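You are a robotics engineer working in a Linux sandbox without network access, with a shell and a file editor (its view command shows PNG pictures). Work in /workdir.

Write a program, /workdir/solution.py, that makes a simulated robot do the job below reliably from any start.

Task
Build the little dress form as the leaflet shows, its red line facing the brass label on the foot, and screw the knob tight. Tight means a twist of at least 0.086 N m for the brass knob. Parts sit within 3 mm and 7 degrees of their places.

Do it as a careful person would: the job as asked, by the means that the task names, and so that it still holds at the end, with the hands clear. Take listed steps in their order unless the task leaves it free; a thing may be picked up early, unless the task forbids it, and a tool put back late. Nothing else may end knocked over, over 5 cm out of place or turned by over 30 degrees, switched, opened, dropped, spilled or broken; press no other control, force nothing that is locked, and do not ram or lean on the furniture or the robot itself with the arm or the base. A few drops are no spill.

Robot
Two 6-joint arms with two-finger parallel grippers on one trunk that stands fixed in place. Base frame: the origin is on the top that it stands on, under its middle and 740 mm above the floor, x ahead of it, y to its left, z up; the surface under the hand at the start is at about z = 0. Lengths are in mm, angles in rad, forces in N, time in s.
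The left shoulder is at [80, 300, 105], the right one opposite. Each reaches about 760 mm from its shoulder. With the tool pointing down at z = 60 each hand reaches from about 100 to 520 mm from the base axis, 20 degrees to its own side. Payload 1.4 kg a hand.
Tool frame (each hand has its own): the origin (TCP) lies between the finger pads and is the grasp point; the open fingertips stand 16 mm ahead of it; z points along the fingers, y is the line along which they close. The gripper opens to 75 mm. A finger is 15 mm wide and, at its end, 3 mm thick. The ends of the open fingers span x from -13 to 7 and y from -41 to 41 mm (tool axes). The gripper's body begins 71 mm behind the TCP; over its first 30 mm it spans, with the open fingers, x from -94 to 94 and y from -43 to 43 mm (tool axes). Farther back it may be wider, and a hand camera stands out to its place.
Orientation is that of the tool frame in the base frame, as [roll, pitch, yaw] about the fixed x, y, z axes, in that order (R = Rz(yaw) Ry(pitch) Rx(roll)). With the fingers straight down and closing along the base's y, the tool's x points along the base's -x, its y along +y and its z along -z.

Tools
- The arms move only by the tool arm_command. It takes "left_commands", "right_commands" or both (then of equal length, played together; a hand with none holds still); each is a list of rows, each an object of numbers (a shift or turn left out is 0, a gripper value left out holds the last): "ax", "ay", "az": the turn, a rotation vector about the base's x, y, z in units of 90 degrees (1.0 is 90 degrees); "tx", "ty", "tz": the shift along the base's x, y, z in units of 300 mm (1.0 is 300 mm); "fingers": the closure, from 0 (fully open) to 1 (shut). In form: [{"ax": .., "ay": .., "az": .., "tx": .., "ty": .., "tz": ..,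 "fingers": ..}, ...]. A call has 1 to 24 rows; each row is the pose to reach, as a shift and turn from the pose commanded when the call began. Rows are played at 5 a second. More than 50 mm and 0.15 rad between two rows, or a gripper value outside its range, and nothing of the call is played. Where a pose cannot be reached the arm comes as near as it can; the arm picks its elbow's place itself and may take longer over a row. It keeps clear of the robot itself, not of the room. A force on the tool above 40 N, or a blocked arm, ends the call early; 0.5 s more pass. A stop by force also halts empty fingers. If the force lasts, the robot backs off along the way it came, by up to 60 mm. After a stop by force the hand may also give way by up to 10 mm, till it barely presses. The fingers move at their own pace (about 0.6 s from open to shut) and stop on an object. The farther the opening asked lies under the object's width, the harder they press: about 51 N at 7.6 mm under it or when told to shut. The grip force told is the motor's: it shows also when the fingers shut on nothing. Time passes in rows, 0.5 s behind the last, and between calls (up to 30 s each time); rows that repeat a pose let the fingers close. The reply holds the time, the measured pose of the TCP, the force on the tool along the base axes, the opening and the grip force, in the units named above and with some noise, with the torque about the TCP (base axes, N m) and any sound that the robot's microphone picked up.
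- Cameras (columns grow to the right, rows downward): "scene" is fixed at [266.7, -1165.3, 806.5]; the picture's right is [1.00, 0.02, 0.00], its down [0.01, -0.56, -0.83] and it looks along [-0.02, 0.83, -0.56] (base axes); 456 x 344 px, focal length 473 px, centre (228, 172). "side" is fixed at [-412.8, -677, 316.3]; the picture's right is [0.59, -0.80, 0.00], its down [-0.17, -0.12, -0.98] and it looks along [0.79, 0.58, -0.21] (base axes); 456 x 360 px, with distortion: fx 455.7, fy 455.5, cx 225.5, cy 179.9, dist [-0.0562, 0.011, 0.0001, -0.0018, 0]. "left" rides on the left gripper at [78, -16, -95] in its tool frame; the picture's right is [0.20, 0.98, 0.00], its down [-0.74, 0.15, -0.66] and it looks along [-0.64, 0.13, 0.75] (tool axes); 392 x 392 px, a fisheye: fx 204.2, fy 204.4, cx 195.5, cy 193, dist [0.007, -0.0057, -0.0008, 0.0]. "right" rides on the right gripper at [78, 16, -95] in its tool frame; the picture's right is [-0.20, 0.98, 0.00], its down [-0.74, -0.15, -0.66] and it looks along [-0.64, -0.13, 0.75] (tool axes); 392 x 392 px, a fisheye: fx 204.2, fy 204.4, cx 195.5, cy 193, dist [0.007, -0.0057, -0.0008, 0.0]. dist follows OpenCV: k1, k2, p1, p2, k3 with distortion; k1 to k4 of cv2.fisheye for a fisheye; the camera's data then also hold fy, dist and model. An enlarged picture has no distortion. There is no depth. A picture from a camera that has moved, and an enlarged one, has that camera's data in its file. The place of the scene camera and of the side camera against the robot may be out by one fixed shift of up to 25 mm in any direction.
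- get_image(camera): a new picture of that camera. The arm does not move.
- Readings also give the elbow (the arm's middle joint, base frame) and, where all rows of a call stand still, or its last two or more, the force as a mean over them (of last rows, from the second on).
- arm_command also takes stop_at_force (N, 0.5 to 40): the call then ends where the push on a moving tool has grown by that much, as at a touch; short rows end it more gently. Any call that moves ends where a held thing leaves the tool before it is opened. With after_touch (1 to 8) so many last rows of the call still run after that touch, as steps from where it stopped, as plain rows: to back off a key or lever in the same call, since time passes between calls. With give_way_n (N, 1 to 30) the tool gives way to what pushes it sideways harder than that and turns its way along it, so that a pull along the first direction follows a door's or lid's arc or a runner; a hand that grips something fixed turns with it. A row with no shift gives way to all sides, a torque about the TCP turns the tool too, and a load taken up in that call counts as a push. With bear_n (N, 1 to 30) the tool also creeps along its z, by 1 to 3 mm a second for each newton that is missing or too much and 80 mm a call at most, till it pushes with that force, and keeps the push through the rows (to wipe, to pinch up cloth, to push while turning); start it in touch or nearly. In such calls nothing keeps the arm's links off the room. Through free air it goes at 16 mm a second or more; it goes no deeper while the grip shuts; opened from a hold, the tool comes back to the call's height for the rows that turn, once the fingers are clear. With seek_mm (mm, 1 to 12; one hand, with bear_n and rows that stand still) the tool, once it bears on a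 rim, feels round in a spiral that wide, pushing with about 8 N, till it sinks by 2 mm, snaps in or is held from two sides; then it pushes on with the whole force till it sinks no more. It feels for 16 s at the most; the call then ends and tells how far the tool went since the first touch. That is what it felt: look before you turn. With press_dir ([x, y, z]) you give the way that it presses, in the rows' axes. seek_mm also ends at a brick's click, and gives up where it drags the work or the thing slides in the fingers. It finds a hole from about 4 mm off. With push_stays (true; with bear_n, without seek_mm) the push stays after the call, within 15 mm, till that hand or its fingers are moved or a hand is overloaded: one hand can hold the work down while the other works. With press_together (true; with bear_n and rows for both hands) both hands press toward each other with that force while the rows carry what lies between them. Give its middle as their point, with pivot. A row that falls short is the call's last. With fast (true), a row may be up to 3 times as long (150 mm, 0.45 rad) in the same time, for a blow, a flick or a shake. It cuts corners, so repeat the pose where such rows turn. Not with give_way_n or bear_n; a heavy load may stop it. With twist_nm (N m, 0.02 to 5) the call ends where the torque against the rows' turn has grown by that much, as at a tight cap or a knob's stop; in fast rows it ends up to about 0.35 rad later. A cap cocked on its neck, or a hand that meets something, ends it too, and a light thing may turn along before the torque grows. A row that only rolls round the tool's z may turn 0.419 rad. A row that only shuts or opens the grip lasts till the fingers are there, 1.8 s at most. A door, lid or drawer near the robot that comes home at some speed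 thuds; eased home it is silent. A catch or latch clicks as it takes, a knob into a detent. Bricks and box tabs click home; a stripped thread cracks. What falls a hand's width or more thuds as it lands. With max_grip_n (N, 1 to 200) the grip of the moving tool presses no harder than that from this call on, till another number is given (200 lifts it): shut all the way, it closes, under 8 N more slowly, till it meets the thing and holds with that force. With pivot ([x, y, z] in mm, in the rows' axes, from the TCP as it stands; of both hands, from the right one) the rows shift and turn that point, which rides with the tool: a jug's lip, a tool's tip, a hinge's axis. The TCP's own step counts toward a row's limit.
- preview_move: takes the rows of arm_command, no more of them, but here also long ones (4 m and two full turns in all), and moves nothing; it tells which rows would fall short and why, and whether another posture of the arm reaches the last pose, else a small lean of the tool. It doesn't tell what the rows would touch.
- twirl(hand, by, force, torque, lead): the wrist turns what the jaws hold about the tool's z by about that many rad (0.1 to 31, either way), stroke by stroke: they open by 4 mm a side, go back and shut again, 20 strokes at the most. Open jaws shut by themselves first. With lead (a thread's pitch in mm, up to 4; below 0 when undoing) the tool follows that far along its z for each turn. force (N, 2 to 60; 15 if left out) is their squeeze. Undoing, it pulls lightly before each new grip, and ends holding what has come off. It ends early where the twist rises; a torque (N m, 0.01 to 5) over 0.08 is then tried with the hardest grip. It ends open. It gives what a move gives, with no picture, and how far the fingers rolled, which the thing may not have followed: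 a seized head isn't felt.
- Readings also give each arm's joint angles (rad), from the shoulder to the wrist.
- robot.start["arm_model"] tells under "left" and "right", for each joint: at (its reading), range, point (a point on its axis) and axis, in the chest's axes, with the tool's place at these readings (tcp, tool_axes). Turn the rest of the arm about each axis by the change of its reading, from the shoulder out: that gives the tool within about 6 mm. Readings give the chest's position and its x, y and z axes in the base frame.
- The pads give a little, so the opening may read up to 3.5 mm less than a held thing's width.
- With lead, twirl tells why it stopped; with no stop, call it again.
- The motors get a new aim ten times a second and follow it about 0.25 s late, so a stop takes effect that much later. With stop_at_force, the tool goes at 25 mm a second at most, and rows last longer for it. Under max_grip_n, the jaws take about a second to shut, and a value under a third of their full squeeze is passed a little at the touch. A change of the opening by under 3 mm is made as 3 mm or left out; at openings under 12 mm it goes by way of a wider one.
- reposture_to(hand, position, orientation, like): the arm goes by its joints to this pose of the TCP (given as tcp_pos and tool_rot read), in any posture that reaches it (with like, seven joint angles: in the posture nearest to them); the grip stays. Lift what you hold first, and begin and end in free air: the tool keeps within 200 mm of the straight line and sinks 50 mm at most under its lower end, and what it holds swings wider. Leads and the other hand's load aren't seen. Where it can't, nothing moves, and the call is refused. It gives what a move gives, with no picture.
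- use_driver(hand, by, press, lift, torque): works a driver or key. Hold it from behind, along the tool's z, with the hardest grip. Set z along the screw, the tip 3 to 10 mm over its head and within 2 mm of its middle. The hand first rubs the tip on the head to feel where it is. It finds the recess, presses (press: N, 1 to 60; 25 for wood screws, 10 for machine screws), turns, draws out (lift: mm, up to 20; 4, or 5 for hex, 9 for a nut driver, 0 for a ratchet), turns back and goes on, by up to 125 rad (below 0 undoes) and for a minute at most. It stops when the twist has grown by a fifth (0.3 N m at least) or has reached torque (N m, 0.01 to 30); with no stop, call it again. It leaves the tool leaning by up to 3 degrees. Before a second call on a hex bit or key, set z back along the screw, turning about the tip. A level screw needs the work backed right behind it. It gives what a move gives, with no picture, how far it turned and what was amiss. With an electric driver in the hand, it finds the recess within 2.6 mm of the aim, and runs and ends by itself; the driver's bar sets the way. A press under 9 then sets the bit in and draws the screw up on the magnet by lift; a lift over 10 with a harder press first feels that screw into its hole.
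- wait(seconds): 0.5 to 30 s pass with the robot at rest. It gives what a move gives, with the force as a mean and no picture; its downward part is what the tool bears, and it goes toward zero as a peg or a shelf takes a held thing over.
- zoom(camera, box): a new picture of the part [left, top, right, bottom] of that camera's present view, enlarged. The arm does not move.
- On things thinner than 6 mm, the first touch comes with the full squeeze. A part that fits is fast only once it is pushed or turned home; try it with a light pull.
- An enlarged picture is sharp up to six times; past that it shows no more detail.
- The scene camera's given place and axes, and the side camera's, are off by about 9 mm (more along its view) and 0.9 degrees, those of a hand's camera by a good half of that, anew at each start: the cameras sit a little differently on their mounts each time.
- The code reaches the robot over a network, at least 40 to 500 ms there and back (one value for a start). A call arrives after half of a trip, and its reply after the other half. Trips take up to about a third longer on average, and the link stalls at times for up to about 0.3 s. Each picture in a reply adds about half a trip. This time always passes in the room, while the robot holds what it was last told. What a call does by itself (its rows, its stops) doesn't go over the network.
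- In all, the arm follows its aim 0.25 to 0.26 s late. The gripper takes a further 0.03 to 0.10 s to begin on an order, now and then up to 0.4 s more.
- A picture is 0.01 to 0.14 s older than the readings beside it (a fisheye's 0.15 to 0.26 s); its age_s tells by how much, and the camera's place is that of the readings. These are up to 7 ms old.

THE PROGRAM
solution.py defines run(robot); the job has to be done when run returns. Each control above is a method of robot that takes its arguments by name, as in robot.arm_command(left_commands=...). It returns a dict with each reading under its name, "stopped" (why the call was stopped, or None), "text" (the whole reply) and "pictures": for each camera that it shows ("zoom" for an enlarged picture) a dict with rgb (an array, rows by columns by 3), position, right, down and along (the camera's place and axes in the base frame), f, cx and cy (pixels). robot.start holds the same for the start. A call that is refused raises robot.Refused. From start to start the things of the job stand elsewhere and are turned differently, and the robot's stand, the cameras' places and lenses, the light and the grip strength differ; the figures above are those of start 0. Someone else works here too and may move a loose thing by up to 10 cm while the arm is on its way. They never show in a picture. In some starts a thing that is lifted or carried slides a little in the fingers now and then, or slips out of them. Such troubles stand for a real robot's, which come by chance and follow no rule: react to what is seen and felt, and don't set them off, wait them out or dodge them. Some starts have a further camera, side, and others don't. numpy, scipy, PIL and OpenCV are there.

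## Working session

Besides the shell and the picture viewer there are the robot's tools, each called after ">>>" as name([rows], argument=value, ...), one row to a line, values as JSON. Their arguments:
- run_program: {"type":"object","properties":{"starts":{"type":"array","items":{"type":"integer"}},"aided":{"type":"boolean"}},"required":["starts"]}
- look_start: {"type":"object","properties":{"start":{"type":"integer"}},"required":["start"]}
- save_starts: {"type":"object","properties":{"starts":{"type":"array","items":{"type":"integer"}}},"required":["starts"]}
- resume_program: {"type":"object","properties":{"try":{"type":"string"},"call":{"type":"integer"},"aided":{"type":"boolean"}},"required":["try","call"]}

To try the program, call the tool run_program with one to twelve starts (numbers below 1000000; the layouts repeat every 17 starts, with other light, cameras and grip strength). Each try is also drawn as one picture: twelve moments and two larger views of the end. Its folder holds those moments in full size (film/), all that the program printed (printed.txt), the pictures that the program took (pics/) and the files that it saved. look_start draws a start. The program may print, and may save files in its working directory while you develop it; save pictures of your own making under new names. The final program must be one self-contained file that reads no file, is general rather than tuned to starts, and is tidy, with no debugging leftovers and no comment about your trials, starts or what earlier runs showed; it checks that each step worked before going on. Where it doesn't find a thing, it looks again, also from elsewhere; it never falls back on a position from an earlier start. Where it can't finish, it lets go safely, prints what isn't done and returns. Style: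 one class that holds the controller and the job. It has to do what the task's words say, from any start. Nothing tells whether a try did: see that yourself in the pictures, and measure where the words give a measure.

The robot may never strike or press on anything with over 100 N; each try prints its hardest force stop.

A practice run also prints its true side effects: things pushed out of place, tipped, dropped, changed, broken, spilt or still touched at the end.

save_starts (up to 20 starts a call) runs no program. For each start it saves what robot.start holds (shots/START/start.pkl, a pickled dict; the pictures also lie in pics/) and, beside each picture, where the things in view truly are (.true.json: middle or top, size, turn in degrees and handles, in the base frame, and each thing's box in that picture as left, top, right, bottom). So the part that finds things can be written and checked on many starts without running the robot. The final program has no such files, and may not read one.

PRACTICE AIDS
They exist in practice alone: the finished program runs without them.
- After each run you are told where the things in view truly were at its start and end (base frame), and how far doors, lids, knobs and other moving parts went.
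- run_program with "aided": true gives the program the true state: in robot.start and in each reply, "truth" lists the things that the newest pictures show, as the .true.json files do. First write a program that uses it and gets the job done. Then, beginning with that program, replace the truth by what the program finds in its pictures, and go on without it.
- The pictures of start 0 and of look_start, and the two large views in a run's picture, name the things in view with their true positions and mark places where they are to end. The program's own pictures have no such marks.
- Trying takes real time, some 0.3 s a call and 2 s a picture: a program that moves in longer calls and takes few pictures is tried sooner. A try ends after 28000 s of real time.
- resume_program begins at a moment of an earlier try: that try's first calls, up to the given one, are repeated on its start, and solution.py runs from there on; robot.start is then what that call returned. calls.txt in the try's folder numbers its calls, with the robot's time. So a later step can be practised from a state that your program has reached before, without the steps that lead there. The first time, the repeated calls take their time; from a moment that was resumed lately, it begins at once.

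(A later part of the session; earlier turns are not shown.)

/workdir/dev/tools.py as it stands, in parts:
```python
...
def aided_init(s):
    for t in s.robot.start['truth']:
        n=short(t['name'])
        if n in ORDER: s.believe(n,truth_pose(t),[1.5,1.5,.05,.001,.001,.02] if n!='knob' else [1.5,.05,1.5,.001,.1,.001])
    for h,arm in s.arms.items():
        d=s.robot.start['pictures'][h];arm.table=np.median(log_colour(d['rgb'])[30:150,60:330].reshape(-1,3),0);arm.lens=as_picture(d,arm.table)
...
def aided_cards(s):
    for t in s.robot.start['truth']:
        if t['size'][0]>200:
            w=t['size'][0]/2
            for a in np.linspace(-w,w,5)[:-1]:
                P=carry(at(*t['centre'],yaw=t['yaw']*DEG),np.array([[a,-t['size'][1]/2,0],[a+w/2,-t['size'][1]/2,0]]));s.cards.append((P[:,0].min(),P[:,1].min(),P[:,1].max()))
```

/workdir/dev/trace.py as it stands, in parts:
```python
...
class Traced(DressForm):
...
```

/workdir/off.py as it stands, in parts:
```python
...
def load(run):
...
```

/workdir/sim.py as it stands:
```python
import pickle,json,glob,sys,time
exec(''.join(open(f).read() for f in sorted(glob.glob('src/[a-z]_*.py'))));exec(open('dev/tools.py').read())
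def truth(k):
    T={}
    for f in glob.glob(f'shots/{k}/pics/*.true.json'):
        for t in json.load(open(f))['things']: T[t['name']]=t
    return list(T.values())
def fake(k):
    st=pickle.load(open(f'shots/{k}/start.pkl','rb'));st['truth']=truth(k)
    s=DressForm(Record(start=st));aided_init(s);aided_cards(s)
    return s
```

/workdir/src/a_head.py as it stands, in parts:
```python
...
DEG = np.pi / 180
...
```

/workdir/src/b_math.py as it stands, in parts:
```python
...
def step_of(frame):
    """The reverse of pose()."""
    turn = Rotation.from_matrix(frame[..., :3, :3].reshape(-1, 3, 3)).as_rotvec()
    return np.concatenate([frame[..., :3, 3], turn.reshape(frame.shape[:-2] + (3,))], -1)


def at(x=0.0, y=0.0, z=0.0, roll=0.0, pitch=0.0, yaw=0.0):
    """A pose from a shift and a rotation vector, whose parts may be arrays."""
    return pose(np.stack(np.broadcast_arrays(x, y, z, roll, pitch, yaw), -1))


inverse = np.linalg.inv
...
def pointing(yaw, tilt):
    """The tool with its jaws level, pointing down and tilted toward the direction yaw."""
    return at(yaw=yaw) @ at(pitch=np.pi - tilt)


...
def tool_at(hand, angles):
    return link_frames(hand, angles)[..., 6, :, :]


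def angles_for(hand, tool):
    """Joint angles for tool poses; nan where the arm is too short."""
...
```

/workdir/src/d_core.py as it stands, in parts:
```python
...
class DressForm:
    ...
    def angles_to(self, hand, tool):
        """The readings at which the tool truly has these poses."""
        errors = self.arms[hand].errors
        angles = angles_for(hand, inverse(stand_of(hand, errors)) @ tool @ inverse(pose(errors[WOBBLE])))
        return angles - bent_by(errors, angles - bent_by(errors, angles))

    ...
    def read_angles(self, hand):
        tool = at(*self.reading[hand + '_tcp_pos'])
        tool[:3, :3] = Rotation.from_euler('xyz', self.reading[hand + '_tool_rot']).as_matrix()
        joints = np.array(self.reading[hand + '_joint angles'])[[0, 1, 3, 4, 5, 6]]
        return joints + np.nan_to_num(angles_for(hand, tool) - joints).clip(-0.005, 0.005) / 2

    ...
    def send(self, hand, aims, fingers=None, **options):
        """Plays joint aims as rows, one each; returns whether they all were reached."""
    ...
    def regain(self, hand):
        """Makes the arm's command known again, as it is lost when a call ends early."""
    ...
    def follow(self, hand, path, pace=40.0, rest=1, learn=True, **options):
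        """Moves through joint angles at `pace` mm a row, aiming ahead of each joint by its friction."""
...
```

View /workdir/v/a.png

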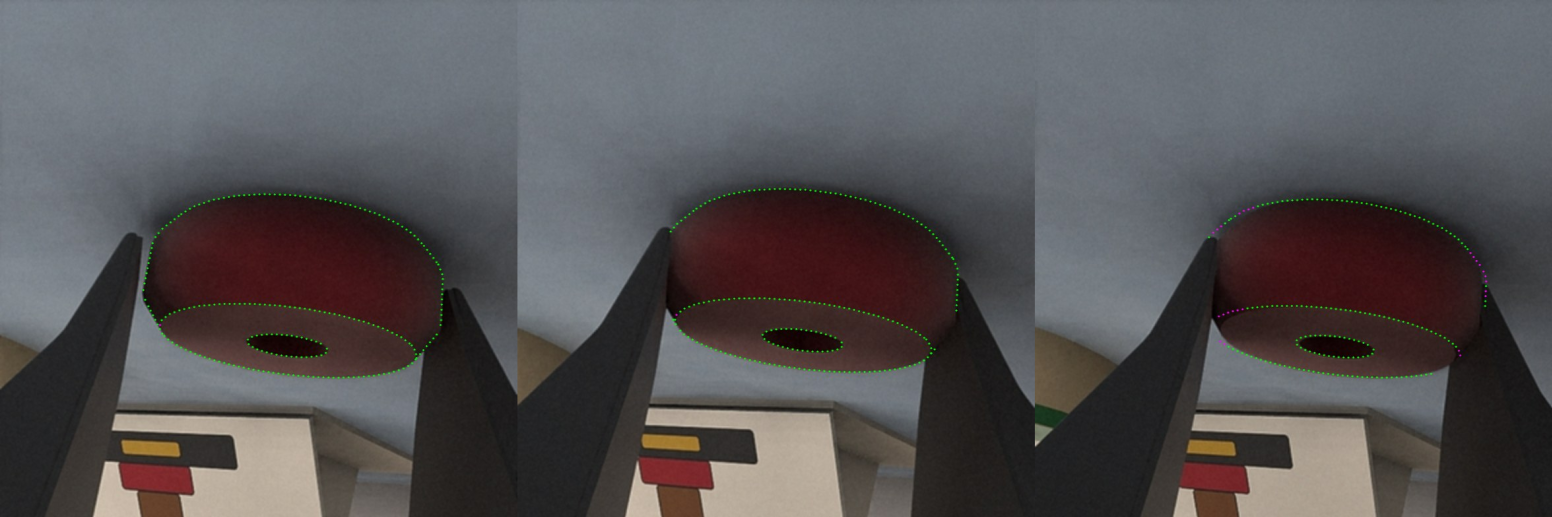

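```bash
cd /workdir; cat dev/e2.py dev/e3.py dev/x1.py; python - <<'E'
import pickle,numpy as np
np.set_printoptions(precision=1,suppress=True,linewidth=200)
for l in pickle.load(open('runs/016_start2/log.pkl','rb'))[:4:3]: print(l[:4]);print(l[4]*1e3)
E
```

```text
def seg(a,b_,p):
    t=np.clip((p-a)@(b_-a)/((b_-a)@(b_-a)),0,1);return np.linalg.norm(a+t*(b_-a)-p)
def selfok(h,q):
    p,R,P,A=fk(h,q,True)
    pts=[p,p+R@[78,-16*SG[h],-95],p+R@[0,50,-70],p+R@[0,-50,-70]]
    return min(min(seg(P[1],P[2],x),seg(P[0]-[0,0,60],P[1],x)-15,seg(P[2],P[3],x)) for x in pts)>105
def run(robot):
    b=Bot(robot)
    T={t['name']:t for t in robot.start['truth']}
    rng=np.random.default_rng(int(T['iron foot']['centre'][0]))
    xmax=min(T[n]['centre'][0] for n in('leaflet','figure card') if n in T)-100
    for h in SG: b.move(h,b.cmd[h][0]+[-80,0,110],toolR(0,25)); jmove(b,h,PARK[h])
    def go(h,q):
        qa=ik(h,*b.cmd[h])
        for up in ([0,-.25,-.05,.1,0,0],[0,-.15,-.2,.1,0,0],[0,0,-.3,.1,0,0]):
            m=np.clip((qa+q)/2+up,LO+.05,HI-.05)
            if all(selfok(h,x+(y-x)*t) for x,y in((qa,m),(m,q)) for t in(.3,.6,1)): break
        else: return False
        b.short=False
        jmove(b,h,m); jmove(b,h,q,hold=3)
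        return not b.short
    def okpose(h,p,R,C):
        q=ik(h,p,R);W=p+R@[-44,0,-166]
        return margin(q)>.06 and min(p[2]-16,C[2]-15)>(105 if min(abs(x[:2]-T[n]['centre'][:2]).max() for x in (p,C) for n in('iron foot','shoulder section') if n in T)<110 else 65) and max(p[0],W[0]-30)<xmax+p[2]*.3 and selfok(h,q) and min(W[0],C[0],p[0])>80
    for h in SG:
        for n,t in T.items():
            if n not in('shoulder section','brass knob'): continue
            c=np.array(t['centre'])
            if c[1]*SG[h]<-30: continue
            az0=np.degrees(np.arctan2(c[1]-300*SG[h],c[0]-60))
            cnt=0
            for k in range(300):
                daz=rng.uniform(-100,100);el=rng.choice([20,25,30,45,60,85])
                d=max(rng.uniform(130,170),85/np.sin(np.radians(el))-c[2])
                if n=='shoulder section': d+=rng.uniform(10,80)
                p,R,C=viewpose(h,c,az0+daz,el,d)
                if not okpose(h,p,R,C) or not go(h,ik(h,p,R)): continue
                im=b.img(h,n)
                u=proj(im,c)[0]; r=204*(max(t['size'])/2*1.1+22)/d
                u=np.clip(u,r,392-r)
                b.zoom(h,[u[0]-r,u[1]-r,u[0]+r,u[1]+r],n); cnt+=1
                if cnt>=(7 if n in('shoulder section','brass knob','iron foot') else 2): break
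        cnt=0
        for k in range(2000):
            p=np.array([rng.uniform(150,480),SG[h]*rng.uniform(-120,450),rng.uniform(130,340)])
            R=toolR(np.degrees(np.arctan2(p[1]-300*SG[h],p[0]-60))+rng.uniform(-100,100),rng.uniform(0,55))
            C=p+R@[78,-16*SG[h],-95]
            if not okpose(h,p,R,C): continue
            D=[(np.array(t['centre'])-C)@R for n,t in T.items() if t['size'][0]<200]
            if sum(1 for d in D if np.linalg.norm(d)<480 and d[2]/np.linalg.norm(d)>.8 and -.5<d[0]/d[2]<.2)<3: continue
            if not go(h,ik(h,p,R)): continue
            b.img(h,'far');b.zoom(h,[96,10,296,170],'far');cnt+=1
            if cnt>=4: break
        go(h,PARK[h])
        go(h,ik(h,[330,SG[h]*330,140],toolR(0,0)))
        for f in (0,.3,.6,.85):
            path(b,h,[b.cmd[h]]*3,f);b.img(h,'fing');b.zoom(h,[110,120,290,300],'fing')
        path(b,h,[b.cmd[h]]*3,0);go(h,PARK[h])
    b.log.append(dict(tag='truth',truth=list(T.values())))
    b.save()
def run(robot):
    b=Bot(robot);h='left'
    b.move(h,b.cmd[h][0]+[-80,0,110],toolR(0,25))
    out=[]
    for P0,R0 in (([350,120,240],toolR(-20,40)),([330,150,140],toolR(20,0))):
        P0=np.array(P0,float);q0=ik(h,P0,R0)
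        jmove(b,h,q0,hold=1)
        dq=q0-ik(h,P0+[0,0,10],R0);s=np.where(dq>=0,1,-1);print('dq',dq*1000)
        for n in (1,3,8):
            L=[]
            for k in range(6):
                off=s*.045+np.random.default_rng(k).uniform(-.004,.004,6)
                Ps=[fk(h,q0-off)]*3+[fk(h,q0-off*(1-i/n)) for i in range(1,n+1)]
                path(b,h,Ps);p1=b.pose(h)[0];path(b,h,[b.cmd[h]]*2);p,R=b.pose(h)
                L.append(np.r_[p-P0,p-p1,(ik(h,p,R)-q0)*1000])
            L=np.array(L);print('n',n,'mean',L.mean(0),'\n    sd  ',L.std(0))
        for k in range(1,11):
            path(b,h,[fk(h,q0+s*.0015*k)]);p,R=b.pose(h);print('inc',k,p-P0,(ik(h,p,R)-q0)*1000*s)
        q1=q0+s*.015
        for a in (.005,.01,.01,.01,.015,.015,.02,.02):
            path(b,h,[fk(h,q1+s*(a-.005)),fk(h,q1-s*.005)]);p,R=b.pose(h);print('pulse',a,p-P0,(ik(h,p,R)-q0)*1000*s)
    print(b.last['text'])
def run(robot):
    s=DressForm(robot);aided_init(s)
    for h in SIDES:
        s.regain(h);print(s.reading['text'][:300]);g=SIDES[h]
        look_all(s,h,h+'0')
        for i,(p,yaw,tilt) in enumerate([((330,300,230),0,25),((350,150,220),-50,30),((350,380,220),40,30),((300,120,200),-20,15),((380,280,200),-80,35),((300,330,250),0,30)]):
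            goto(s,h,at(p[0],p[1]*g,p[2])@pointing(yaw*DEG*g,tilt*DEG));a=s.arms[h];print((a.angles-a.goal)*1000)
            look_all(s,h,h+str(i+1))
        print(s.arms[h].errors*1000,s.arms[h].lag*1000)
    # the right camera looks at the left hand
    log=[]
    goto(s,'right',at(330,-130,230)@pointing(90*DEG,45*DEG))
    for i,(p,yaw,tilt,roll) in enumerate([((380,60,230),0,45,0),((380,60,200),0,20,0),((350,30,200),-90,30,0),((350,30,200),-45,30,0),((350,30,230),-80,80,0),((380,60,230),0,90,0),((380,60,200),0,45,-90),((380,60,200),0,45,90)]):
        if not goto(s,'left',at(*p)@pointing(yaw*DEG,tilt*DEG)@at(yaw=roll*DEG)): continue
        T=s.tool('left')[0]
        for pic in (s.picture('right'),s.picture('right',carry(T,np.array([[0,50,20],[0,-50,20],[100,0,-110],[-80,0,-110.]])))):
            log.append((pic,inverse(s.tool('right',True)[0]),T,s.arms['left'].angles,s.arms['left'].errors.copy()))
    pickle.dump(log,open('hand.pkl','wb'))
(0, 0.045, 3, 1)
[[  3.7   9.2  12.  -18.6   5.4  10.4]
 [ 15.    9.6  10.6 -21.2  14.5  14.4]
 [  6.3  11.6   7.3 -16.9  11.3   8.8]
 [  3.2  13.2   1.9 -13.    5.6   5.8]
 [  0.8   8.5   6.7 -11.6   5.    4.6]
 [ 11.4   6.9  10.8 -14.8  17.4  15.6]
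 [  4.9  11.4   5.4 -10.8   9.9  12.4]]
(0.003, 0.045, 16, 1)
[[  9.5   8.7  11.7 -14.7  15.5  14.6]
 [ 11.4   6.8  13.7 -17.2  14.4  10.1]
 [  9.    6.9   8.1 -14.8  10.4  13.1]
 [  6.1   6.   10.  -11.2  10.2  12.6]
 [  8.6   7.4  12.9 -15.9  11.3  16. ]
 [  6.7  10.6  12.4 -16.9  10.8   7.4]
 [  8.3   9.6  11.2 -17.4  11.    6.5]]
```

```bash
cd /workdir; grep -l "pulse" runs/*/printed.txt; cat $(grep -l "pulse" runs/*/printed.txt | head -1) | cut -c1-150 | head -60; grep -n "def path" -A18 dev/lib0.py
```

```text
runs/009_start0/printed.txt
dq [  0.   -14.12  54.73 -40.62   0.     0.  ]
n 1 mean [  0.85   0.12  -3.2    0.67   0.18   0.82  -6.59  16.68 -11.1   13.71 -12.48  -9.38] 
    sd   [0.26 0.57 0.19 0.42 0.16 0.33 1.77 3.26 4.51 4.1  2.6  1.59]
n 3 mean [  1.25   0.47  -2.93   0.5    0.     0.43  -6.26  16.98 -11.97  13.67  -8.63  -9.09] 
    sd   [0.35 0.23 0.21 0.24 0.18 0.15 1.55 2.28 2.53 1.78 2.67 2.64]
n 8 mean [  1.1    0.4   -3.28   0.    -0.15   0.1   -6.92  17.9  -12.29  14.88 -10.77  -8.93] 
    sd   [0.31 0.25 0.45 0.19 0.11 0.2  1.24 2.4  3.38 3.42 2.68 1.43]
inc 1 [ 1.1  0.6 -3.4] [ -8.67 -18.   -12.36 -15.47 -13.67  -9.95]
inc 2 [ 0.9  0.  -2.4] [ -3.03 -14.52 -10.38 -11.45  -5.17  -7.95]
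inc 3 [ 1.   0.1 -2.3] [ -3.54 -14.73 -10.97 -11.77  -5.49  -8.36]
inc 4 [ 1.  -0.2 -2.3] [ -2.35 -13.55  -8.99  -9.13  -4.37  -7.72]
inc 5 [ 0.1 -0.7 -2.6] [  0.75 -13.46  -8.7  -11.32  -2.84  -4.94]
inc 6 [ 0.1 -0.7 -2.6] [  0.75 -13.46  -8.7  -11.32  -2.84  -4.94]
inc 7 [-0.2 -0.8 -1.6] [ 2.26 -3.72  0.97 -0.45 -0.81 -3.2 ]
inc 8 [ 0.  -1.  -1.5] [ 3.25 -3.28  1.84  1.58  1.46 -1.16]
inc 9 [-0.1 -1.  -1.5] [ 3.46 -2.99  2.09  1.51  1.6  -0.99]
inc 10 [-0.6 -1.8 -1.7] [ 6.42 -2.82  3.05  2.18  2.2  -0.23]
pulse 0.005 [-0.4 -1.3 -2.9] [ 4.71 -2.79  7.13  4.19  1.97  0.32]
pulse 0.01 [-0.3 -1.6 -2.8] [ 5.7  -2.06  8.31  6.49  2.99  0.77]
pulse 0.01 [-0.3 -1.6 -2.8] [ 5.7  -2.06  8.31  6.49  2.99  0.77]
pulse 0.01 [-0.4 -1.6 -2.8] [ 5.91 -1.76  8.55  6.42  3.13  0.94]
pulse 0.015 [-1.3 -1.3 -2.1] [ 7.02  5.38 14.24  9.92  4.14  2.49]
pulse 0.015 [-1.4 -1.4 -2.1] [ 8.37  7.02 16.56 12.14  6.66  4.79]
pulse 0.02 [-1.5 -1.4 -1.5] [ 8.23  7.61 15.05 11.11  6.54  6.79]
pulse 0.02 [-1.3 -1.1 -1.4] [ 9.3   8.48 16.19 12.33 11.67  9.73]
dq [  0.    -4.07  45.03 -40.96   0.     0.  ]
n 1 mean [  1.5    0.42  -4.55   1.2   -0.03   0.17  -7.61  22.    -6.22   3.41 -10.19 -10.08] 
    sd   [0.31 0.23 0.28 0.57 0.3  0.35 1.17 3.36 4.45 4.   1.35 1.4 ]
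n 3 mean [  1.58   0.75  -4.43   0.65  -0.07   0.02  -7.85  23.1   -8.09   5.33  -8.93 -11.82] 
    sd   [0.23 0.22 0.4  0.23 0.15 0.34 1.01 1.02 1.73 1.62 1.97 2.1 ]
n 8 mean [  1.77   0.9   -4.37   0.28  -0.12   0.1   -8.45  22.15  -7.35   4.24  -8.64 -11.08] 
    sd   [0.19 0.22 0.34 0.16 0.18 0.12 1.13 1.64 2.36 2.19 1.5  2.94]
inc 1 [ 1.3  1.3 -4.7] [ -9.39 -21.6   -4.9   -3.96 -10.03 -15.04]
inc 2 [ 1.3  1.3 -4.7] [ -9.39 -21.6   -4.9   -3.96 -10.03 -15.04]
inc 3 [ 1.3  0.6 -4.3] [ -7.41 -19.42  -4.26  -2.55  -8.86  -8.01]
inc 4 [ 1.5  0.3 -4.4] [ -6.07 -19.34  -4.15  -1.05  -7.5   -7.65]
inc 5 [ 1.1 -0.5 -4.1] [ -2.33 -14.69  -0.3    3.18  -5.58  -5.85]
inc 6 [ 1.  -0.5 -4.1] [ -2.21 -14.32   0.18   3.28  -5.58  -5.74]
inc 7 [ 0.8 -1.5 -4.1] [  5.19 -14.15  -0.85   3.77   2.82  -2.3 ]
inc 8 [ 0.8 -1.1 -4.1] [  5.49 -13.44  -0.29   3.71   5.65  -1.97]
inc 9 [ 0.8 -1.1 -4.1] [  5.49 -13.44  -0.29   3.71   5.65  -1.97]
inc 10 [ 0.8 -0.9 -3.8] [ 6.24 -9.31  2.93  6.39  9.05  2.8 ]
pulse 0.005 [ 0.9 -0.9 -4.3] [ 5.41 -8.22  6.3  10.05  7.61  1.97]
pulse 0.01 [ 1.2 -1.  -4.1] [ 5.29 -6.84  6.91 12.11  7.53  1.84]
pulse 0.01 [ 0.9 -1.1 -4.1] [ 6.48 -8.14  5.44  9.84  8.3   1.03]
pulse 0.01 [ 0.8 -1.1 -4.1] [ 6.59 -7.77  5.9   9.94  8.3   1.15]
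pulse 0.015 [ 0.5 -0.9 -4.4] [ 6.52 -4.23 11.27 13.15  9.66  7.08]
pulse 0.015 [ 0.6 -0.6 -4.4] [ 5.59 -4.11 11.42 13.2   9.66  6.15]
pulse 0.02 [ 0.7 -1.  -4.4] [ 7.66 -3.19 12.08 15.09 11.74  7.22]
pulse 0.02 [ 0.7 -1.  -4.4] [ 7.66 -3.19 12.08 15.09 11.74  7.22]
clock: 153.9
left_tcp_pos: [330.7, 149.0, 135.6]
left_tool_rot: [3.133, 0.008, -2.793]
left_contact_force: [1.0, -0.2, -0.4]
left_wrist_torque: [-0.02, -0.01, 0.03]
left_finger_gap: 74.9
left_finger_force: 0.1
left_joint angles: [0.417, 0.264, 0.0, 1.484, 1.395, 1.583, 0.766]
left_elbow: [141.1, 263.8, 360.1]
right_tcp_pos: [397.3, -294.9, 122.6]
90:def path(b,h,Ps,fingers=None,**kw):
91-    while Ps:
92-        p0,R0=b.cmd[h];rows=[]
93-        for p,R in Ps[:24]:
94-            d=(p-p0)/300;a=lg(R@R0.T)/(np.pi/2)
95-            row=dict(tx=d[0],ty=d[1],tz=d[2],ax=a[0],ay=a[1],az=a[2])
96-            if fingers is not None: row['fingers']=fingers
97-            rows.append({k_:float(v) for k_,v in row.items()})
98-        b.last=b.r.arm_command(**{h+'_commands':rows},**kw)
99-        b.cmd[h]=Ps[:24][-1];Ps=Ps[24:];b.rec('move',b.last)
100-        if 'out of reach' in b.last['text'] or b.last['stopped']:
101-            print('SHORT',[l for l in b.last['text'].split('\n') if 'reach' in l],b.cmd[h][0]); b.cmd[h]=b.pose(h); b.short=True; break
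102-        if b.last['stopped']: print('STOP',b.last['stopped']); break
103-    return b.last
104-def viewpose(h,T,az,el,d,beta=15):
105-    R=toolR(az,90-el-beta)
106-    ray=toolR(az,90-el)[:,2]
107-    C=np.array(T)-d*ray
108-    return C-R@[78,-16*SG[h],-95],R,C
```

```bash
cd /workdir; cat > t6.py <<'E'
from sim import *
q=angles_for('left',at(324,233,200)@pointing(-15*DEG,40*DEG))
for l in pickle.load(open('runs/016_start2/log.pkl','rb')):
    T=tool_at('left',q-l[4]);T0=tool_at('left',q-l[4].mean(0))
    E=np.c_[(T-T0)[:,:3,3],step_of(T@inverse(T0))[:,3:]*1e3]
    print(l[:4],E.std(0))
    if l[2] in(3,16) and l[1]<.05: print(E)
E
python t6.py; cat runs/016_start2/calls.txt | sed -n 1,12p
```

```text
(0, 0.045, 3, 1) [0.57 0.85 0.57 1.74 2.08 2.5 ]
[[-0.04  0.01  0.89  3.42 -0.82 -0.01]
 [-0.4   1.85  0.18 -0.08  3.68  2.42]
 [-0.63 -0.2   0.   -1.86  1.12  0.07]
 [-0.73 -0.21 -1.09  0.51  0.45  2.91]
 [ 0.51 -1.14 -0.35 -0.18 -0.92  1.79]
 [ 0.89  0.12  0.37 -2.35  0.13 -3.95]
 [ 0.38 -0.44  0.01  0.49 -3.69 -3.23]]
(0.003, 0.045, 3, 1) [0.99 0.54 1.28 2.24 3.05 2.16]
[[-0.37 -0.37  0.58  1.56 -2.19 -1.91]
 [ 0.15 -0.08 -0.22  2.77 -1.03 -0.28]
 [-0.18 -0.07 -1.1   2.65  2.44  2.07]
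 [ 0.64  0.39 -0.62 -2.53  1.61  1.18]
 [ 1.87  0.1   2.88 -3.31 -6.08  2.84]
 [-1.54  0.94 -0.77 -0.42  2.97 -3.92]
 [-0.58 -0.92 -0.76 -0.74  2.23  0.01]]
(0.003, 0.045, 8, 1) [0.65 0.62 0.69 0.62 1.25 2.3 ]
(0.003, 0.045, 16, 1) [0.44 0.35 0.68 2.39 1.76 2.81]
[[ 0.07 -0.21  0.37 -1.07 -1.54 -3.67]
 [ 0.13  0.28  0.29 -2.54  1.45  2.35]
 [-0.09  0.49 -1.4   3.    3.1   0.24]
 [ 0.8  -0.51 -0.5   1.83 -1.36 -2.18]
 [ 0.23  0.27  0.33  3.21 -1.28 -3.02]
 [-0.53 -0.37  0.83 -2.17 -1.61  2.01]
 [-0.61  0.04  0.08 -2.25  1.25  4.27]]
(0.003, 0.045, 12, 2) [0.16 0.46 0.66 2.37 3.5  1.72]
(0.003, 0.09, 8, 1) [0.39 0.98 0.84 1.19 2.08 1.98]
(0.003, 0.09, 16, 2) [0.41 0.33 0.81 2.05 1.74 2.37]
(0.003, 0.09, 3, 1) [1.42 0.84 1.15 2.5  3.52 1.36]
1 0.9 s reposture_to
2 3.2 s arm_command
3 5.7 s arm_command
4 7.9 s wait
5 10.4 s arm_command
6 12.7 s wait
7 15.2 s arm_command
8 17.5 s wait
9 20.0 s arm_command
10 22.2 s wait
11 24.7 s arm_command
12 26.9 s wait
```

```bash
cd /workdir; cat > dev/x6.py <<'E'

def run(robot):
    s=Traced(robot);aided_init(s);aided_cards(s)
    np.set_printoptions(precision=1)
    h='left';arm=s.arms[h];s.regain(h);log={}
    T=at(324,233,200)@pointing(-15*DEG,40*DEG)
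    s.follow(h,[s.angles_to(h,T)]);g=arm.aim.copy();hd=np.array([1,1,1,-1,1,1]);b=g-hd*.045
    def rec(k):
        r=s.reading;log.setdefault(k,[]).append((arm.aim.copy(),np.array(r[h+'_joint angles'])[[0,1,3,4,5,6]],r[h+'_tcp_pos'],r[h+'_tool_rot'],r[h+'_contact_force']))
    for rep in range(2):
        s.send(h,[b,b,b]+list(np.linspace(b,g,9)[1:]));rec('same%d'%rep)
        for i in range(12): s.send(h,[g]);rec('same%d'%rep)
    for i in range(8): s.send(h,[b,b,b]+list(np.linspace(b,g,5)[1:])+[g]*14);rec('long')
    for i in range(8): s.send(h,[b,b,b]);s.send(h,[g]);rec('jump')
    for i in range(30): s.send(h,[g+hd*.001*i]);rec('inc')
    g2=arm.aim.copy()
    for i in range(25): s.send(h,[g2+np.array([.0015*i,0,0,0,0,0])]);rec('j1')
    T=tool_at(h,arm.aim)
    for i in range(40): s.send(h,[angles_for(h,at(z=-.3*i)@T)]);rec('z')
    pickle.dump(log,open('log.pkl','wb'))
E
./mk dev/tools.py dev/trace.py dev/x6.py
```

```text
(no output)
```

>>> run_program(starts=[2], aided=true)

```text
start 2: the program ran to its end; ended at 176 s after 147 calls; force stops 0; side effects: none; picture: runs/017_start2/film.png
truly, at the start (base frame, mm): iron foot middle [324.0, 233.0, 42.0], turned -167.0 degrees; felt ring middle [382.0, 5.0, 9.0], turned 169.0 degrees; turned sleeve middle [426.0, 113.0, 18.0], turned 175.0 degrees; oval plate middle [180.0, -22.0, 11.0], turned -76.0 degrees; seat section middle [360.0, 421.0, 18.0], turned -158.0 degrees; hip section middle [422.0, -152.0, 19.0], turned -18.0 degrees; waist section middle [462.0, 279.0, 18.0], turned -83.0 degrees; midriff section middle [270.0, -158.0, 18.0], turned -13.0 degrees; bust section middle [237.0, 367.0, 20.0], turned -4.0 degrees; shoulder section middle [256.0, -251.0, 36.0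], turned -14.0 degrees; neck section middle [211.0, 87.0, 9.0], turned -103.0 degrees; neck disc middle [198.0, 214.0, 5.0], turned 35.0 degrees; brass knob middle [481.0, 144.0, 11.0], turned -117.0 degrees; figure card middle [595.0, -188.0, 120.0], turned -93.0 degrees; leaflet middle [643.0, 451.0, 133.0], turned -92.0 degrees
truly, at the end (base frame, mm): iron foot middle [324.0, 233.0, 42.0], turned -167.0 degrees; felt ring middle [382.0, 5.0, 9.0], turned 169.0 degrees; turned sleeve middle [426.0, 113.0, 18.0], turned 175.0 degrees; oval plate middle [180.0, -22.0, 11.0], turned -76.0 degrees; seat section middle [360.0, 421.0, 18.0], turned -158.0 degrees; hip section middle [422.0, -152.0, 19.0], turned -18.0 degrees; waist section middle [462.0, 279.0, 18.0], turned -83.0 degrees; midriff section middle [270.0, -158.0, 18.0], turned -13.0 degrees; bust section middle [237.0, 367.0, 20.0], turned -4.0 degrees; shoulder section middle [256.0, -251.0, 36.0], turned -14.0 degrees; neck section middle [211.0, 87.0, 9.0], turned -103.0 degrees; neck disc middle [198.0, 214.0, 5.0], turned 35.0 degrees; brass knob middle [481.0, 144.0, 11.0], turned -117.0 degrees; figure card middle [595.0, -188.0, 120.0], turned -93.0 degrees; leaflet middle [643.0, 451.0, 133.0], turned -92.0 degrees
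```

```bash
cd /workdir; cat > t6.py <<'E'
from sim import *
np.set_printoptions(precision=1,suppress=True,linewidth=200,floatmode='fixed',sign=' ')
log=pickle.load(open(sys.argv[1],'rb'))
for k,L in log.items():
    print(k);q0=L[0][1];p0=np.array(L[0][2]);r0=Rotation.from_euler('xyz',L[0][3])
    for a,q,p,r,f in L:
        print(' '.join('%3d'%round(x) for x in (q-q0)*1e3),'|',' '.join('%3d'%round(x) for x in (a-q)*1e3),'|',' '.join('%4.1f'%x for x in p-p0),'|',' '.join('%3d'%round(x) for x in (Rotation.from_euler('xyz',r)*r0.inv()).as_rotvec()*1e3))
E
python t6.py runs/017_start2/log.pkl
```

```text
same0
  0   0   0   0   0   0 |   1   9   8 -15   8  12 |  0.0  0.0  0.0 |   0   0   0
  0   2   0   0   4   2 |   1   7   8 -15   4  10 |  0.3  0.2 -0.1 |   3   1   3
  0   2   0   0   4   2 |   1   7   8 -15   4  10 |  0.2  0.2 -0.2 |   3   1   3
  0   2   0   0   4   2 |   1   7   8 -15   4  10 |  0.2  0.1 -0.2 |   4   3   3
  2   2   0   0   4   2 |  -1   7   8 -15   4  10 |  0.2  0.1 -0.3 |   4   3   3
  2   2   0   0   4   2 |  -1   7   8 -15   4  10 |  0.2  0.1 -0.4 |   4   3   0
  2   2   0   0   4   2 |  -1   7   8 -15   4  10 |  0.2  0.0 -0.4 |   4   3   0
  2   2   1   0   4   2 |  -1   7   7 -15   4  10 |  0.2  0.0 -0.5 |   4   3   0
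  2   2   1   0   4   2 |  -1   7   7 -15   4  10 |  0.2  0.0 -0.6 |   4   3   0
  2   3   1   0   4   2 |  -1   6   7 -15   4  10 |  0.1 -0.1 -0.6 |   4   3   0
  2   3   1   0   4   2 |  -1   6   7 -15   4  10 |  0.0  0.0 -0.8 |   4   3   0
  2   3   1   0   4   2 |  -1   6   7 -15   4  10 |  0.0  0.0 -0.8 |   4   3   0
  2   3   1   0   4   2 |  -1   6   7 -15   4  10 |  0.0  0.0 -0.9 |   4   3   0
same1
  0   0   0   0   0   0 |   3   9   8 -12   8  10 |  0.0  0.0  0.0 |   0   0   0
  0   2   0  -2   0   2 |   3   7   8 -10   8   8 |  1.1 -0.1 -0.5 |   1   2   2
  0   2   0  -2   0   2 |   3   7   8 -10   8   8 |  1.1 -0.1 -0.6 |   1   2   2
  0   3   0  -2   0   2 |   3   6   8 -10   8   8 |  1.0 -0.1 -0.6 |   1   2   2
  0   3   0  -2   0   2 |   3   6   8 -10   8   8 |  1.0 -0.1 -0.7 |   1   2   2
  0   3   0  -2   0   2 |   3   6   8 -10   8   8 |  1.0 -0.1 -0.7 |   1   2   2
  0   3   0  -2   0   2 |   3   6   8 -10   8   8 |  1.0 -0.1 -0.8 |   2   3   3
  0   3   0  -2   0   2 |   3   6   8 -10   8   8 |  1.0 -0.1 -0.8 |   2   3   3
  0   3   0  -2   0   2 |   3   6   8 -10   8   8 |  1.0 -0.1 -0.9 |   2   3   3
  0   3   0  -2   0   2 |   3   6   8 -10   8   8 |  1.0 -0.1 -0.9 |   2   3   3
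  0   3   1  -2   0   2 |   3   6   7 -10   8   8 |  1.0 -0.1 -1.0 |   2   3   3
  0   3   1  -2   0   2 |   3   6   7 -10   8   8 |  1.0 -0.1 -1.0 |   2   3   3
  0   3   1  -2   0   2 |   3   6   7 -10   8   8 |  0.8 -0.1 -1.0 |   2   3   3
long
  0   0   0   0   0   0 |  -1   6   7 -17   6   5 |  0.0  0.0  0.0 |   0   0   0
 -2  -3  -3  -2   0   2 |   1   9  10 -15   6   3 |  0.7  0.1  1.7 |  -3  -9   1
 -9  -1  -7   2 -11  -8 |   8   7  14 -19  17  13 |  0.6  0.7  2.8 |  -4  -8  -5
 -7  -3  -7   3  -7  -3 |   6   9  14 -20  13   8 |  0.1  0.5  2.9 |  -5  -6  -2
 -7  -1  -1  -2  -9  -8 |   6   7   8 -15  15  13 |  1.0  0.8  1.8 |  -3  -9  -6
-13   0  -5   3  -7  -7 |  12   6  12 -20  13  12 |  1.2  1.9  1.5 |  -2  -2   0
 -9  -7   0  -2  -5 -10 |   8  13   7 -15  11  15 |  0.4  1.7  2.2 |  -1 -10  -6
-11  -3  -3  -2  -7  -7 |  10   9  10 -15  13  12 |  1.3  1.8  2.5 |  -3 -10   0
jump
  0   0   0   0   0   0 |   5   9   3 -20  13  17 |  0.0  0.0  0.0 |   0   0   0
 -3   2  -4  -3  -5   2 |   8   7   7 -17  18  15 |  0.7 -0.3  0.8 |  -4  -2   1
  4  -2  -4   0   2   2 |   1  11   7 -20  11  15 | -0.2 -0.4  1.7 |  -1  -5   0
 -3  -4   3  -1   0   0 |   8  13   0 -19  13  17 | -0.4  1.2 -0.6 |   0  -2   4
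 -3  -2  -4   0  -5  -2 |   8  11   7 -20  18  19 |  0.0  0.4  1.3 |  -2  -2  -1
 11   5  -9  -1   5   7 |  -6   4  12 -19   8  10 |  1.3 -2.2  1.8 |  -1  -5  -1
  0  -2  -9   6   0   4 |   5  11  12 -26  13  13 | -0.4  0.4  2.2 |  -1  -3   2
 -3   5  -7  -3  -2  -2 |   8   4  10 -17  15  19 |  1.9  0.3  1.0 |  -1  -4   2
inc
  0   0   0   0   0   0 |   8   4   8  -8  11  13 |  0.0  0.0  0.0 |   0   0   0
  0   0   0   0   0   0 |   9   5   9  -9  12  14 |  0.0  0.0 -0.1 |   0   0   0
  0   4   0   0  -2   0 |  10   2  10 -10  15  15 |  0.2 -0.2 -0.8 |   1   3   0
  0   4   0   0  -2   0 |  11   3  11 -11  16  16 |  0.2 -0.2 -0.8 |   0   4  -1
  2   4   0   0  -2   3 |  10   4  12 -12  17  14 |  0.1 -0.7 -0.9 |  -2   5   3
  2   4   3   0  -2   3 |  11   5  10 -13  18  15 | -0.4 -0.7 -2.2 |  -1   7   2
  5   4   3   0   0   5 |   9   6  11 -14  17  14 | -0.4 -1.5 -2.1 |  -3   7   1
 12   4   3   0   7   7 |   3   7  12 -15  11  13 | -0.5 -1.9 -2.2 |   3   7   0
 12   4   3   0   8   7 |   4   8  13 -16  11  14 | -0.4 -1.6 -2.4 |   4   7   1
 12   7   5   0   8   8 |   5   6  12 -17  12  14 | -0.2 -1.8 -3.6 |   5  10   3
 12   7   5   0   8   8 |   6   7  13 -18  13  15 | -0.2 -1.8 -3.7 |   5  10   3
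 12   7   5  -2   8  10 |   7   8  14 -17  14  14 |  0.0 -2.0 -3.7 |   5  10   3
 12   7   8  -5   8  10 |   8   9  12 -15  15  15 | -0.1 -2.1 -4.7 |   3  11   4
 12   9   8  -7   8  10 |   9   8  13 -14  16  16 |  0.3 -2.2 -4.8 |   3  11   4
 14   9  15  -9   8  12 |   8   9   7 -13  17  15 | -0.2 -2.7 -6.4 |   4  15   3
 16   9  15  -9  10  12 |   7  10   8 -14  16  16 | -0.2 -2.9 -6.5 |   3  15   3
 23  14  15 -12  19  19 |   1   6   9 -12   8  10 |  0.4 -4.2 -8.3 |   6  19   7
 24  18  17 -12  22  22 |   1   3   8 -13   6   8 |  0.8 -4.1 -9.2 |   7  20  10
 24  18  17 -12  22  22 |   2   4   9 -14   7   9 |  0.8 -4.1 -9.3 |   7  20  10
 23  18  17 -14  22  22 |   4   5  10 -13   8  10 |  1.0 -4.1 -9.4 |   7  20  10
 24  18  17 -16  22  22 |   4   6  11 -12   9  11 |  1.2 -4.1 -9.0 |   6  19  10
 24  18  21 -19  22  24 |   5   7   8 -10  10  10 |  1.5 -4.3 -9.5 |   6  19  10
 24  18  21 -19  22  24 |   6   8   9 -11  11  11 |  1.7 -4.4 -9.5 |   6  17  10
 24  19  21 -19  22  28 |   7   8  10 -12  12   8 |  1.6 -4.5 -10.0 |   5  18  11
 26  19  21 -19  22  29 |   6   9  11 -13  13   8 |  1.5 -4.8 -10.1 |   4  19  13
 28  19  24 -21  22  29 |   5  10   9 -12  14   9 |  0.9 -5.5 -11.4 |   4  23  11
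 28  19  29 -26  22  31 |   6  11   5  -8  15   8 |  1.5 -5.6 -12.6 |   4  23  11
 31  23  31 -28  28  31 |   4   8   4  -7  10   9 |  2.0 -5.6 -13.6 |   8  26  13
 31  23  31 -28  28  31 |   5   9   5  -8  11  10 |  2.0 -5.6 -13.7 |   8  26  13
 31  23  31 -28  28  31 |   6  10   6  -9  12  11 |  2.0 -5.6 -13.8 |   8  26  13
j1
  0   0   0   0   0   0 |   6  10   6  -9  12  11 |  0.0  0.0  0.0 |   0   0   0
  2   0   0   0   0   2 |   6  10   6  -9  12   9 | -0.2 -0.4  0.0 |   0   0   0
  9   0   0   0   5   7 |   0  10   6  -9   7   4 | -0.6 -1.7  0.1 |   0   0   0
  9   0   0   0   5   7 |   2  10   6  -9   7   4 | -0.6 -1.7  0.0 |   0   0   0
  9   0   0   0   5   7 |   3  10   6  -9   7   4 | -0.6 -1.7  0.0 |   0   1  -1
 12   3   0   0   7   7 |   2   7   6  -9   5   4 | -0.7 -2.7 -0.8 |   2   2  -3
 12   3   0   0   7   7 |   3   7   6  -9   5   4 | -0.7 -2.7 -0.9 |   2   2  -5
 12   3   2   0   5   7 |   5   7   4  -9   7   4 | -0.7 -2.6 -0.9 |   2   2  -3
 12   3   2   0   5   7 |   6   7   4  -9   7   4 | -0.8 -2.9 -1.0 |   2   2  -5
 18   3   2   0   7   7 |   2   7   4  -9   5   4 | -0.9 -4.1 -1.1 |   2   3  -8
 18   3   2   0   7   7 |   3   7   4  -9   5   4 | -0.9 -4.1 -1.1 |   2   3  -8
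 18   3   2   0   5   7 |   5   7   4  -9   7   4 | -0.9 -4.2 -1.2 |   2   3  -8
 18   3   2   0   5   7 |   6   7   4  -9   7   4 | -0.9 -4.3 -1.2 |   2   5  -8
 18   3   2   0   5   7 |   8   7   4  -9   7   4 | -0.9 -4.3 -1.3 |   2   5  -8
 18   3   2   0   5   7 |   9   7   4  -9   7   4 | -0.9 -4.3 -1.3 |   2   5  -8
 18   3   2   0   5   5 |  11   7   4  -9   7   6 | -0.9 -4.3 -1.4 |   1   5 -12
 19   3   2   0   5   7 |  11   7   4  -9   7   4 | -1.0 -4.6 -1.4 |   1   5 -12
 19   3   2   0   5   7 |  13   7   4  -9   7   4 | -1.2 -4.9 -1.5 |   1   5 -12
 23   3   2   0   5   7 |  10   7   4  -9   7   4 | -1.6 -5.7 -1.5 |   1   5 -14
 26   3   2   0   5   7 |   9   7   4  -9   7   4 | -2.0 -6.7 -1.7 |   1   5 -18
 28   3   2   0   5   7 |   8   7   4  -9   7   4 | -2.0 -6.8 -1.8 |   1   5 -18
 30   3   2   0   5   7 |   8   7   4  -9   7   4 | -2.0 -7.4 -1.7 |   1   5 -21
 30   3   2   0   5   7 |   9   7   4  -9   7   4 | -2.0 -7.5 -1.7 |   1   5 -21
 30   3   4   0   5   7 |  11   7   2  -9   7   4 | -2.0 -7.5 -1.8 |   1   5 -21
 35   3   4   0   5   7 |   7   7   2  -9   7   4 | -2.7 -8.8 -1.7 |   1   5 -28
z
  0   0   0   0   0   0 |   7   7   2  -9   7   4 |  0.0  0.0  0.0 |   0   0   0
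  0   0   0   0   0   0 |   7   7   4 -10   7   4 |  0.0  0.0  0.0 |   0   0   0
  0   0   0   0   0   0 |   7   7   5 -11   7   4 |  0.0 -0.1 -0.1 |   0   0   0
  0   0   0  -2   0   0 |   7   7   6 -10   7   4 |  0.0 -0.1 -0.1 |   0   1   0
  0   0   0  -2   0   0 |   7   6   8 -11   7   4 | -0.1 -0.2 -0.2 |   0   1   0
  0   0   0  -2   0   0 |   7   6   9 -13   7   4 | -0.1 -0.2 -0.3 |   0   1   0
  0   0   0  -5   0   0 |   7   6  11 -11   7   4 |  0.6 -0.4 -0.1 |   0  -2   1
  0   0   3  -7   0   0 |   7   6   9 -10   7   4 |  0.7 -0.5 -0.9 |   0  -2   1
  2   0   3  -7   0   0 |   5   5  10 -11   7   4 |  0.7 -0.5 -0.9 |   0  -2   1
  2   0   3  -7   0   0 |   5   5  12 -12   7   4 |  0.7 -0.6 -1.0 |   0  -2   0
  2   0   3  -7   0   0 |   5   5  13 -13   7   4 |  0.6 -0.6 -1.1 |   1   0   0
  2   0   5  -7   0   0 |   5   5  12 -14   7   4 |  0.6 -0.6 -1.2 |   1   0   0
  2   0   5  -7   0   0 |   5   4  14 -15   7   4 |  0.6 -0.6 -1.3 |   1   0   0
  2   0   8 -10   2   0 |   5   4  12 -13   5   4 |  0.5 -0.9 -2.6 |   1   2  -1
  2   0   8 -10   2   0 |   5   4  13 -15   5   4 |  0.6 -1.0 -2.6 |   1   0   0
  2   0  10 -10   2   0 |   5   4  13 -16   5   4 |  0.6 -1.0 -2.7 |   1   0   0
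  2   0  12 -12   0   0 |   5   3  12 -15   7   4 |  0.4 -0.8 -3.3 |   1   2  -1
  2   0  14 -14   2   0 |   5   3  11 -14   5   4 |  0.5 -0.9 -3.8 |   1   2  -1
  4   0  14 -14   2   0 |   3   3  13 -15   5   4 |  0.5 -1.0 -3.8 |   1   2  -1
  4   0  14 -14   2   0 |   3   3  14 -16   5   4 |  0.5 -0.8 -3.7 |   1   2  -1
  4   0  14 -17   2   0 |   3   2  16 -14   5   4 |  1.1 -1.2 -3.7 |  -1  -2  -2
  2   0  14 -17   0   0 |   5   2  17 -15   7   4 |  1.1 -1.1 -3.8 |  -1  -2  -2
  4   0  14 -17   2   0 |   3   2  18 -16   5   4 |  1.1 -1.2 -3.9 |  -1  -2  -2
  4   0  15 -17   2   0 |   3   2  19 -17   5   4 |  0.9 -1.0 -4.3 |   0   0  -1
  4   0  17 -19   2   0 |   3   1  18 -17   5   4 |  0.9 -1.1 -4.4 |   0   0  -1
  4   0  17 -19   2   0 |   3   1  19 -18   5   4 |  0.8 -1.2 -5.0 |   1   2  -2
  4   0  24 -24   0   0 |   3   1  14 -14   7   4 |  0.9 -1.2 -6.3 |   1   1   0
  4   0  24 -24   2   0 |   3   1  15 -15   5   4 |  1.0 -1.2 -6.3 |   1   1   0
  4   0  24 -24   2   0 |   3   1  16 -16   5   4 |  0.8 -1.3 -6.5 |   1   2  -2
  4   0  31 -26   2   0 |   3   0  11 -15   5   4 |  0.0 -1.2 -8.4 |   3   6  -2
  4   0  31 -26   2   0 |   3   0  12 -16   5   4 |  0.0 -1.2 -8.5 |   3   6  -2
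  4   0  35 -30   2   0 |   3   0   9 -13   5   4 |  0.0 -1.3 -9.8 |   3   6  -2
  4   0  35 -30   2   0 |   3   0  11 -15   5   4 |  0.2 -1.3 -9.7 |   3   6  -2
  4   0  36 -31   2   0 |   3  -1  11 -15   5   4 |  0.1 -1.3 -9.8 |   3   6  -2
  4   0  36 -31   2   0 |   3  -1  12 -16   5   4 |  0.2 -1.4 -9.8 |   3   6  -2
  4   0  40 -35   2   0 |   3  -1  10 -13   5   4 |  0.4 -1.4 -10.6 |   3   6  -2
  4   0  40 -35   2   0 |   3  -1  11 -14   5   4 |  0.6 -1.4 -10.6 |   3   6  -2
  5   0  40 -35   2   0 |   2  -1  12 -15   5   4 |  0.5 -1.4 -10.7 |   3   6  -2
  5   0  40 -35   2   0 |   2  -2  14 -16   5   4 |  0.5 -1.4 -10.8 |   3   6  -2
  4   0  43 -38   2   0 |   3  -2  12 -14   5   4 |  0.6 -0.9 -12.0 |   3   8  -1
```

```bash
cd /workdir; cat > dev/x6.py <<'E'

def run(robot):
    s=Traced(robot);aided_init(s);aided_cards(s)
    np.set_printoptions(precision=1)
    h='left';arm=s.arms[h];s.regain(h);log={}
    T=at(324,233,200)@pointing(-15*DEG,40*DEG)
    s.follow(h,[s.angles_to(h,T)]);g=arm.aim.copy();hd=np.array([1,1,1,-1,1,1]);b=g-hd*.06
    def rec(k):
        r=s.reading;log.setdefault(k,[]).append((arm.aim.copy(),s.read_angles(h),r[h+'_tcp_pos'],r[h+'_tool_rot'],r[h+'_contact_force']))
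    e=hd*1e-5
    for i in range(14): s.send(h,[b,b]+list(np.linspace(b,g,5)[1:])+[g]*2);rec('plain')
    for i in range(14): s.send(h,[b,b]+list(np.linspace(b,g,5)[1:])+[g+e*k for k in range(14)]);rec('microrows')
    for i in range(14): s.send(h,[b,b]+list(np.linspace(b,g-hd*.02,3)[1:])+list(np.linspace(g-hd*.02,g,17)[1:])+[g]);rec('slow')
    for rep in range(3):
        s.send(h,[b,b]+list(np.linspace(b,g,5)[1:])+[g]*2);rec('microcalls%d'%rep)
        for k in range(10): s.send(h,[g+e*k*(1,10,30)[rep]]);rec('microcalls%d'%rep)
    pickle.dump(log,open('log.pkl','wb'))
E
./mk dev/tools.py dev/trace.py dev/x6.py
```

```text
(no output)
```

>>> run_program(starts=[2,0], aided=true)

```text
start 2: the program ran to its end; ended at 205 s after 77 calls; force stops 0; side effects: none; picture: runs/018_start2/film.png
truly, at the start (base frame, mm): iron foot middle [324.0, 233.0, 42.0], turned -167.0 degrees; felt ring middle [382.0, 5.0, 9.0], turned 169.0 degrees; turned sleeve middle [426.0, 113.0, 18.0], turned 175.0 degrees; oval plate middle [180.0, -22.0, 11.0], turned -76.0 degrees; seat section middle [360.0, 421.0, 18.0], turned -158.0 degrees; hip section middle [422.0, -152.0, 19.0], turned -18.0 degrees; waist section middle [462.0, 279.0, 18.0], turned -83.0 degrees; midriff section middle [270.0, -158.0, 18.0], turned -13.0 degrees; bust section middle [237.0, 367.0, 20.0], turned -4.0 degrees; shoulder section middle [256.0, -251.0, 36.0], turned -14.0 degrees; neck section middle [211.0, 87.0, 9.0], turned -103.0 degrees; neck disc middle [198.0, 214.0, 5.0], turned 35.0 degrees; brass knob middle [481.0, 144.0, 11.0], turned -117.0 degrees; figure card middle [595.0, -188.0, 120.0], turned -93.0 degrees; leaflet middle [643.0, 451.0, 133.0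], turned -92.0 degrees
truly, at the end (base frame, mm): iron foot middle [324.0, 233.0, 42.0], turned -167.0 degrees; felt ring middle [382.0, 5.0, 9.0], turned 169.0 degrees; turned sleeve middle [426.0, 113.0, 18.0], turned 175.0 degrees; oval plate middle [180.0, -22.0, 11.0], turned -76.0 degrees; seat section middle [360.0, 421.0, 18.0], turned -158.0 degrees; hip section middle [422.0, -152.0, 19.0], turned -18.0 degrees; waist section middle [462.0, 279.0, 18.0], turned -83.0 degrees; midriff section middle [270.0, -158.0, 18.0], turned -13.0 degrees; bust section middle [237.0, 367.0, 20.0], turned -4.0 degrees; shoulder section middle [256.0, -251.0, 36.0], turned -14.0 degrees; neck section middle [211.0, 87.0, 9.0], turned -103.0 degrees; neck disc middle [198.0, 214.0, 5.0], turned 35.0 degrees; brass knob middle [481.0, 144.0, 11.0], turned -117.0 degrees; figure card middle [595.0, -188.0, 120.0], turned -93.0 degrees; leaflet middle [643.0, 451.0, 133.0], turned -92.0 degrees

start 0: the program ran to its end; ended at 202 s after 77 calls; force stops 0; side effects: none; picture: runs/018_start0/film.png
truly, at the start (base frame, mm): iron foot middle [349.0, -125.0, 42.0], turned 43.0 degrees; felt ring middle [518.0, -171.0, 9.0], turned -58.0 degrees; turned sleeve middle [225.0, -64.0, 18.0], turned 122.0 degrees; oval plate middle [243.0, 67.0, 11.0], turned -122.0 degrees; seat section middle [385.0, 365.0, 18.0], turned 20.0 degrees; hip section middle [407.0, -287.0, 19.0], turned 139.0 degrees; waist section middle [551.0, -76.0, 18.0], turned 98.0 degrees; midriff section middle [185.0, -246.0, 18.0], turned 168.0 degrees; bust section middle [465.0, 114.0, 20.0], turned -89.0 degrees; shoulder section middle [197.0, -402.0, 36.0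], turned -118.0 degrees; neck section middle [334.0, 228.0, 9.0], turned 90.0 degrees; neck disc middle [510.0, 232.0, 5.0], turned 18.0 degrees; brass knob middle [377.0, -394.0, 11.0], turned -67.0 degrees; leaflet middle [655.0, 259.0, 133.0], turned -91.0 degrees; figure card middle [667.0, -283.0, 120.0], turned -93.0 degrees
truly, at the end (base frame, mm): iron foot middle [349.0, -125.0, 42.0], turned 43.0 degrees; felt ring middle [518.0, -171.0, 9.0], turned -58.0 degrees; turned sleeve middle [225.0, -64.0, 18.0], turned 122.0 degrees; oval plate middle [243.0, 67.0, 11.0], turned -122.0 degrees; seat section middle [385.0, 365.0, 18.0], turned 20.0 degrees; hip section middle [407.0, -287.0, 19.0], turned 139.0 degrees; waist section middle [551.0, -76.0, 18.0], turned 98.0 degrees; midriff section middle [185.0, -246.0, 18.0], turned 168.0 degrees; bust section middle [465.0, 114.0, 20.0], turned -89.0 degrees; shoulder section middle [197.0, -402.0, 36.0], turned -118.0 degrees; neck section middle [334.0, 228.0, 9.0], turned 90.0 degrees; neck disc middle [510.0, 232.0, 5.0], turned 18.0 degrees; brass knob middle [377.0, -394.0, 11.0], turned -67.0 degrees; figure card middle [667.0, -283.0, 120.0], turned -93.0 degrees; leaflet middle [655.0, 259.0, 133.0], turned -91.0 degrees
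```

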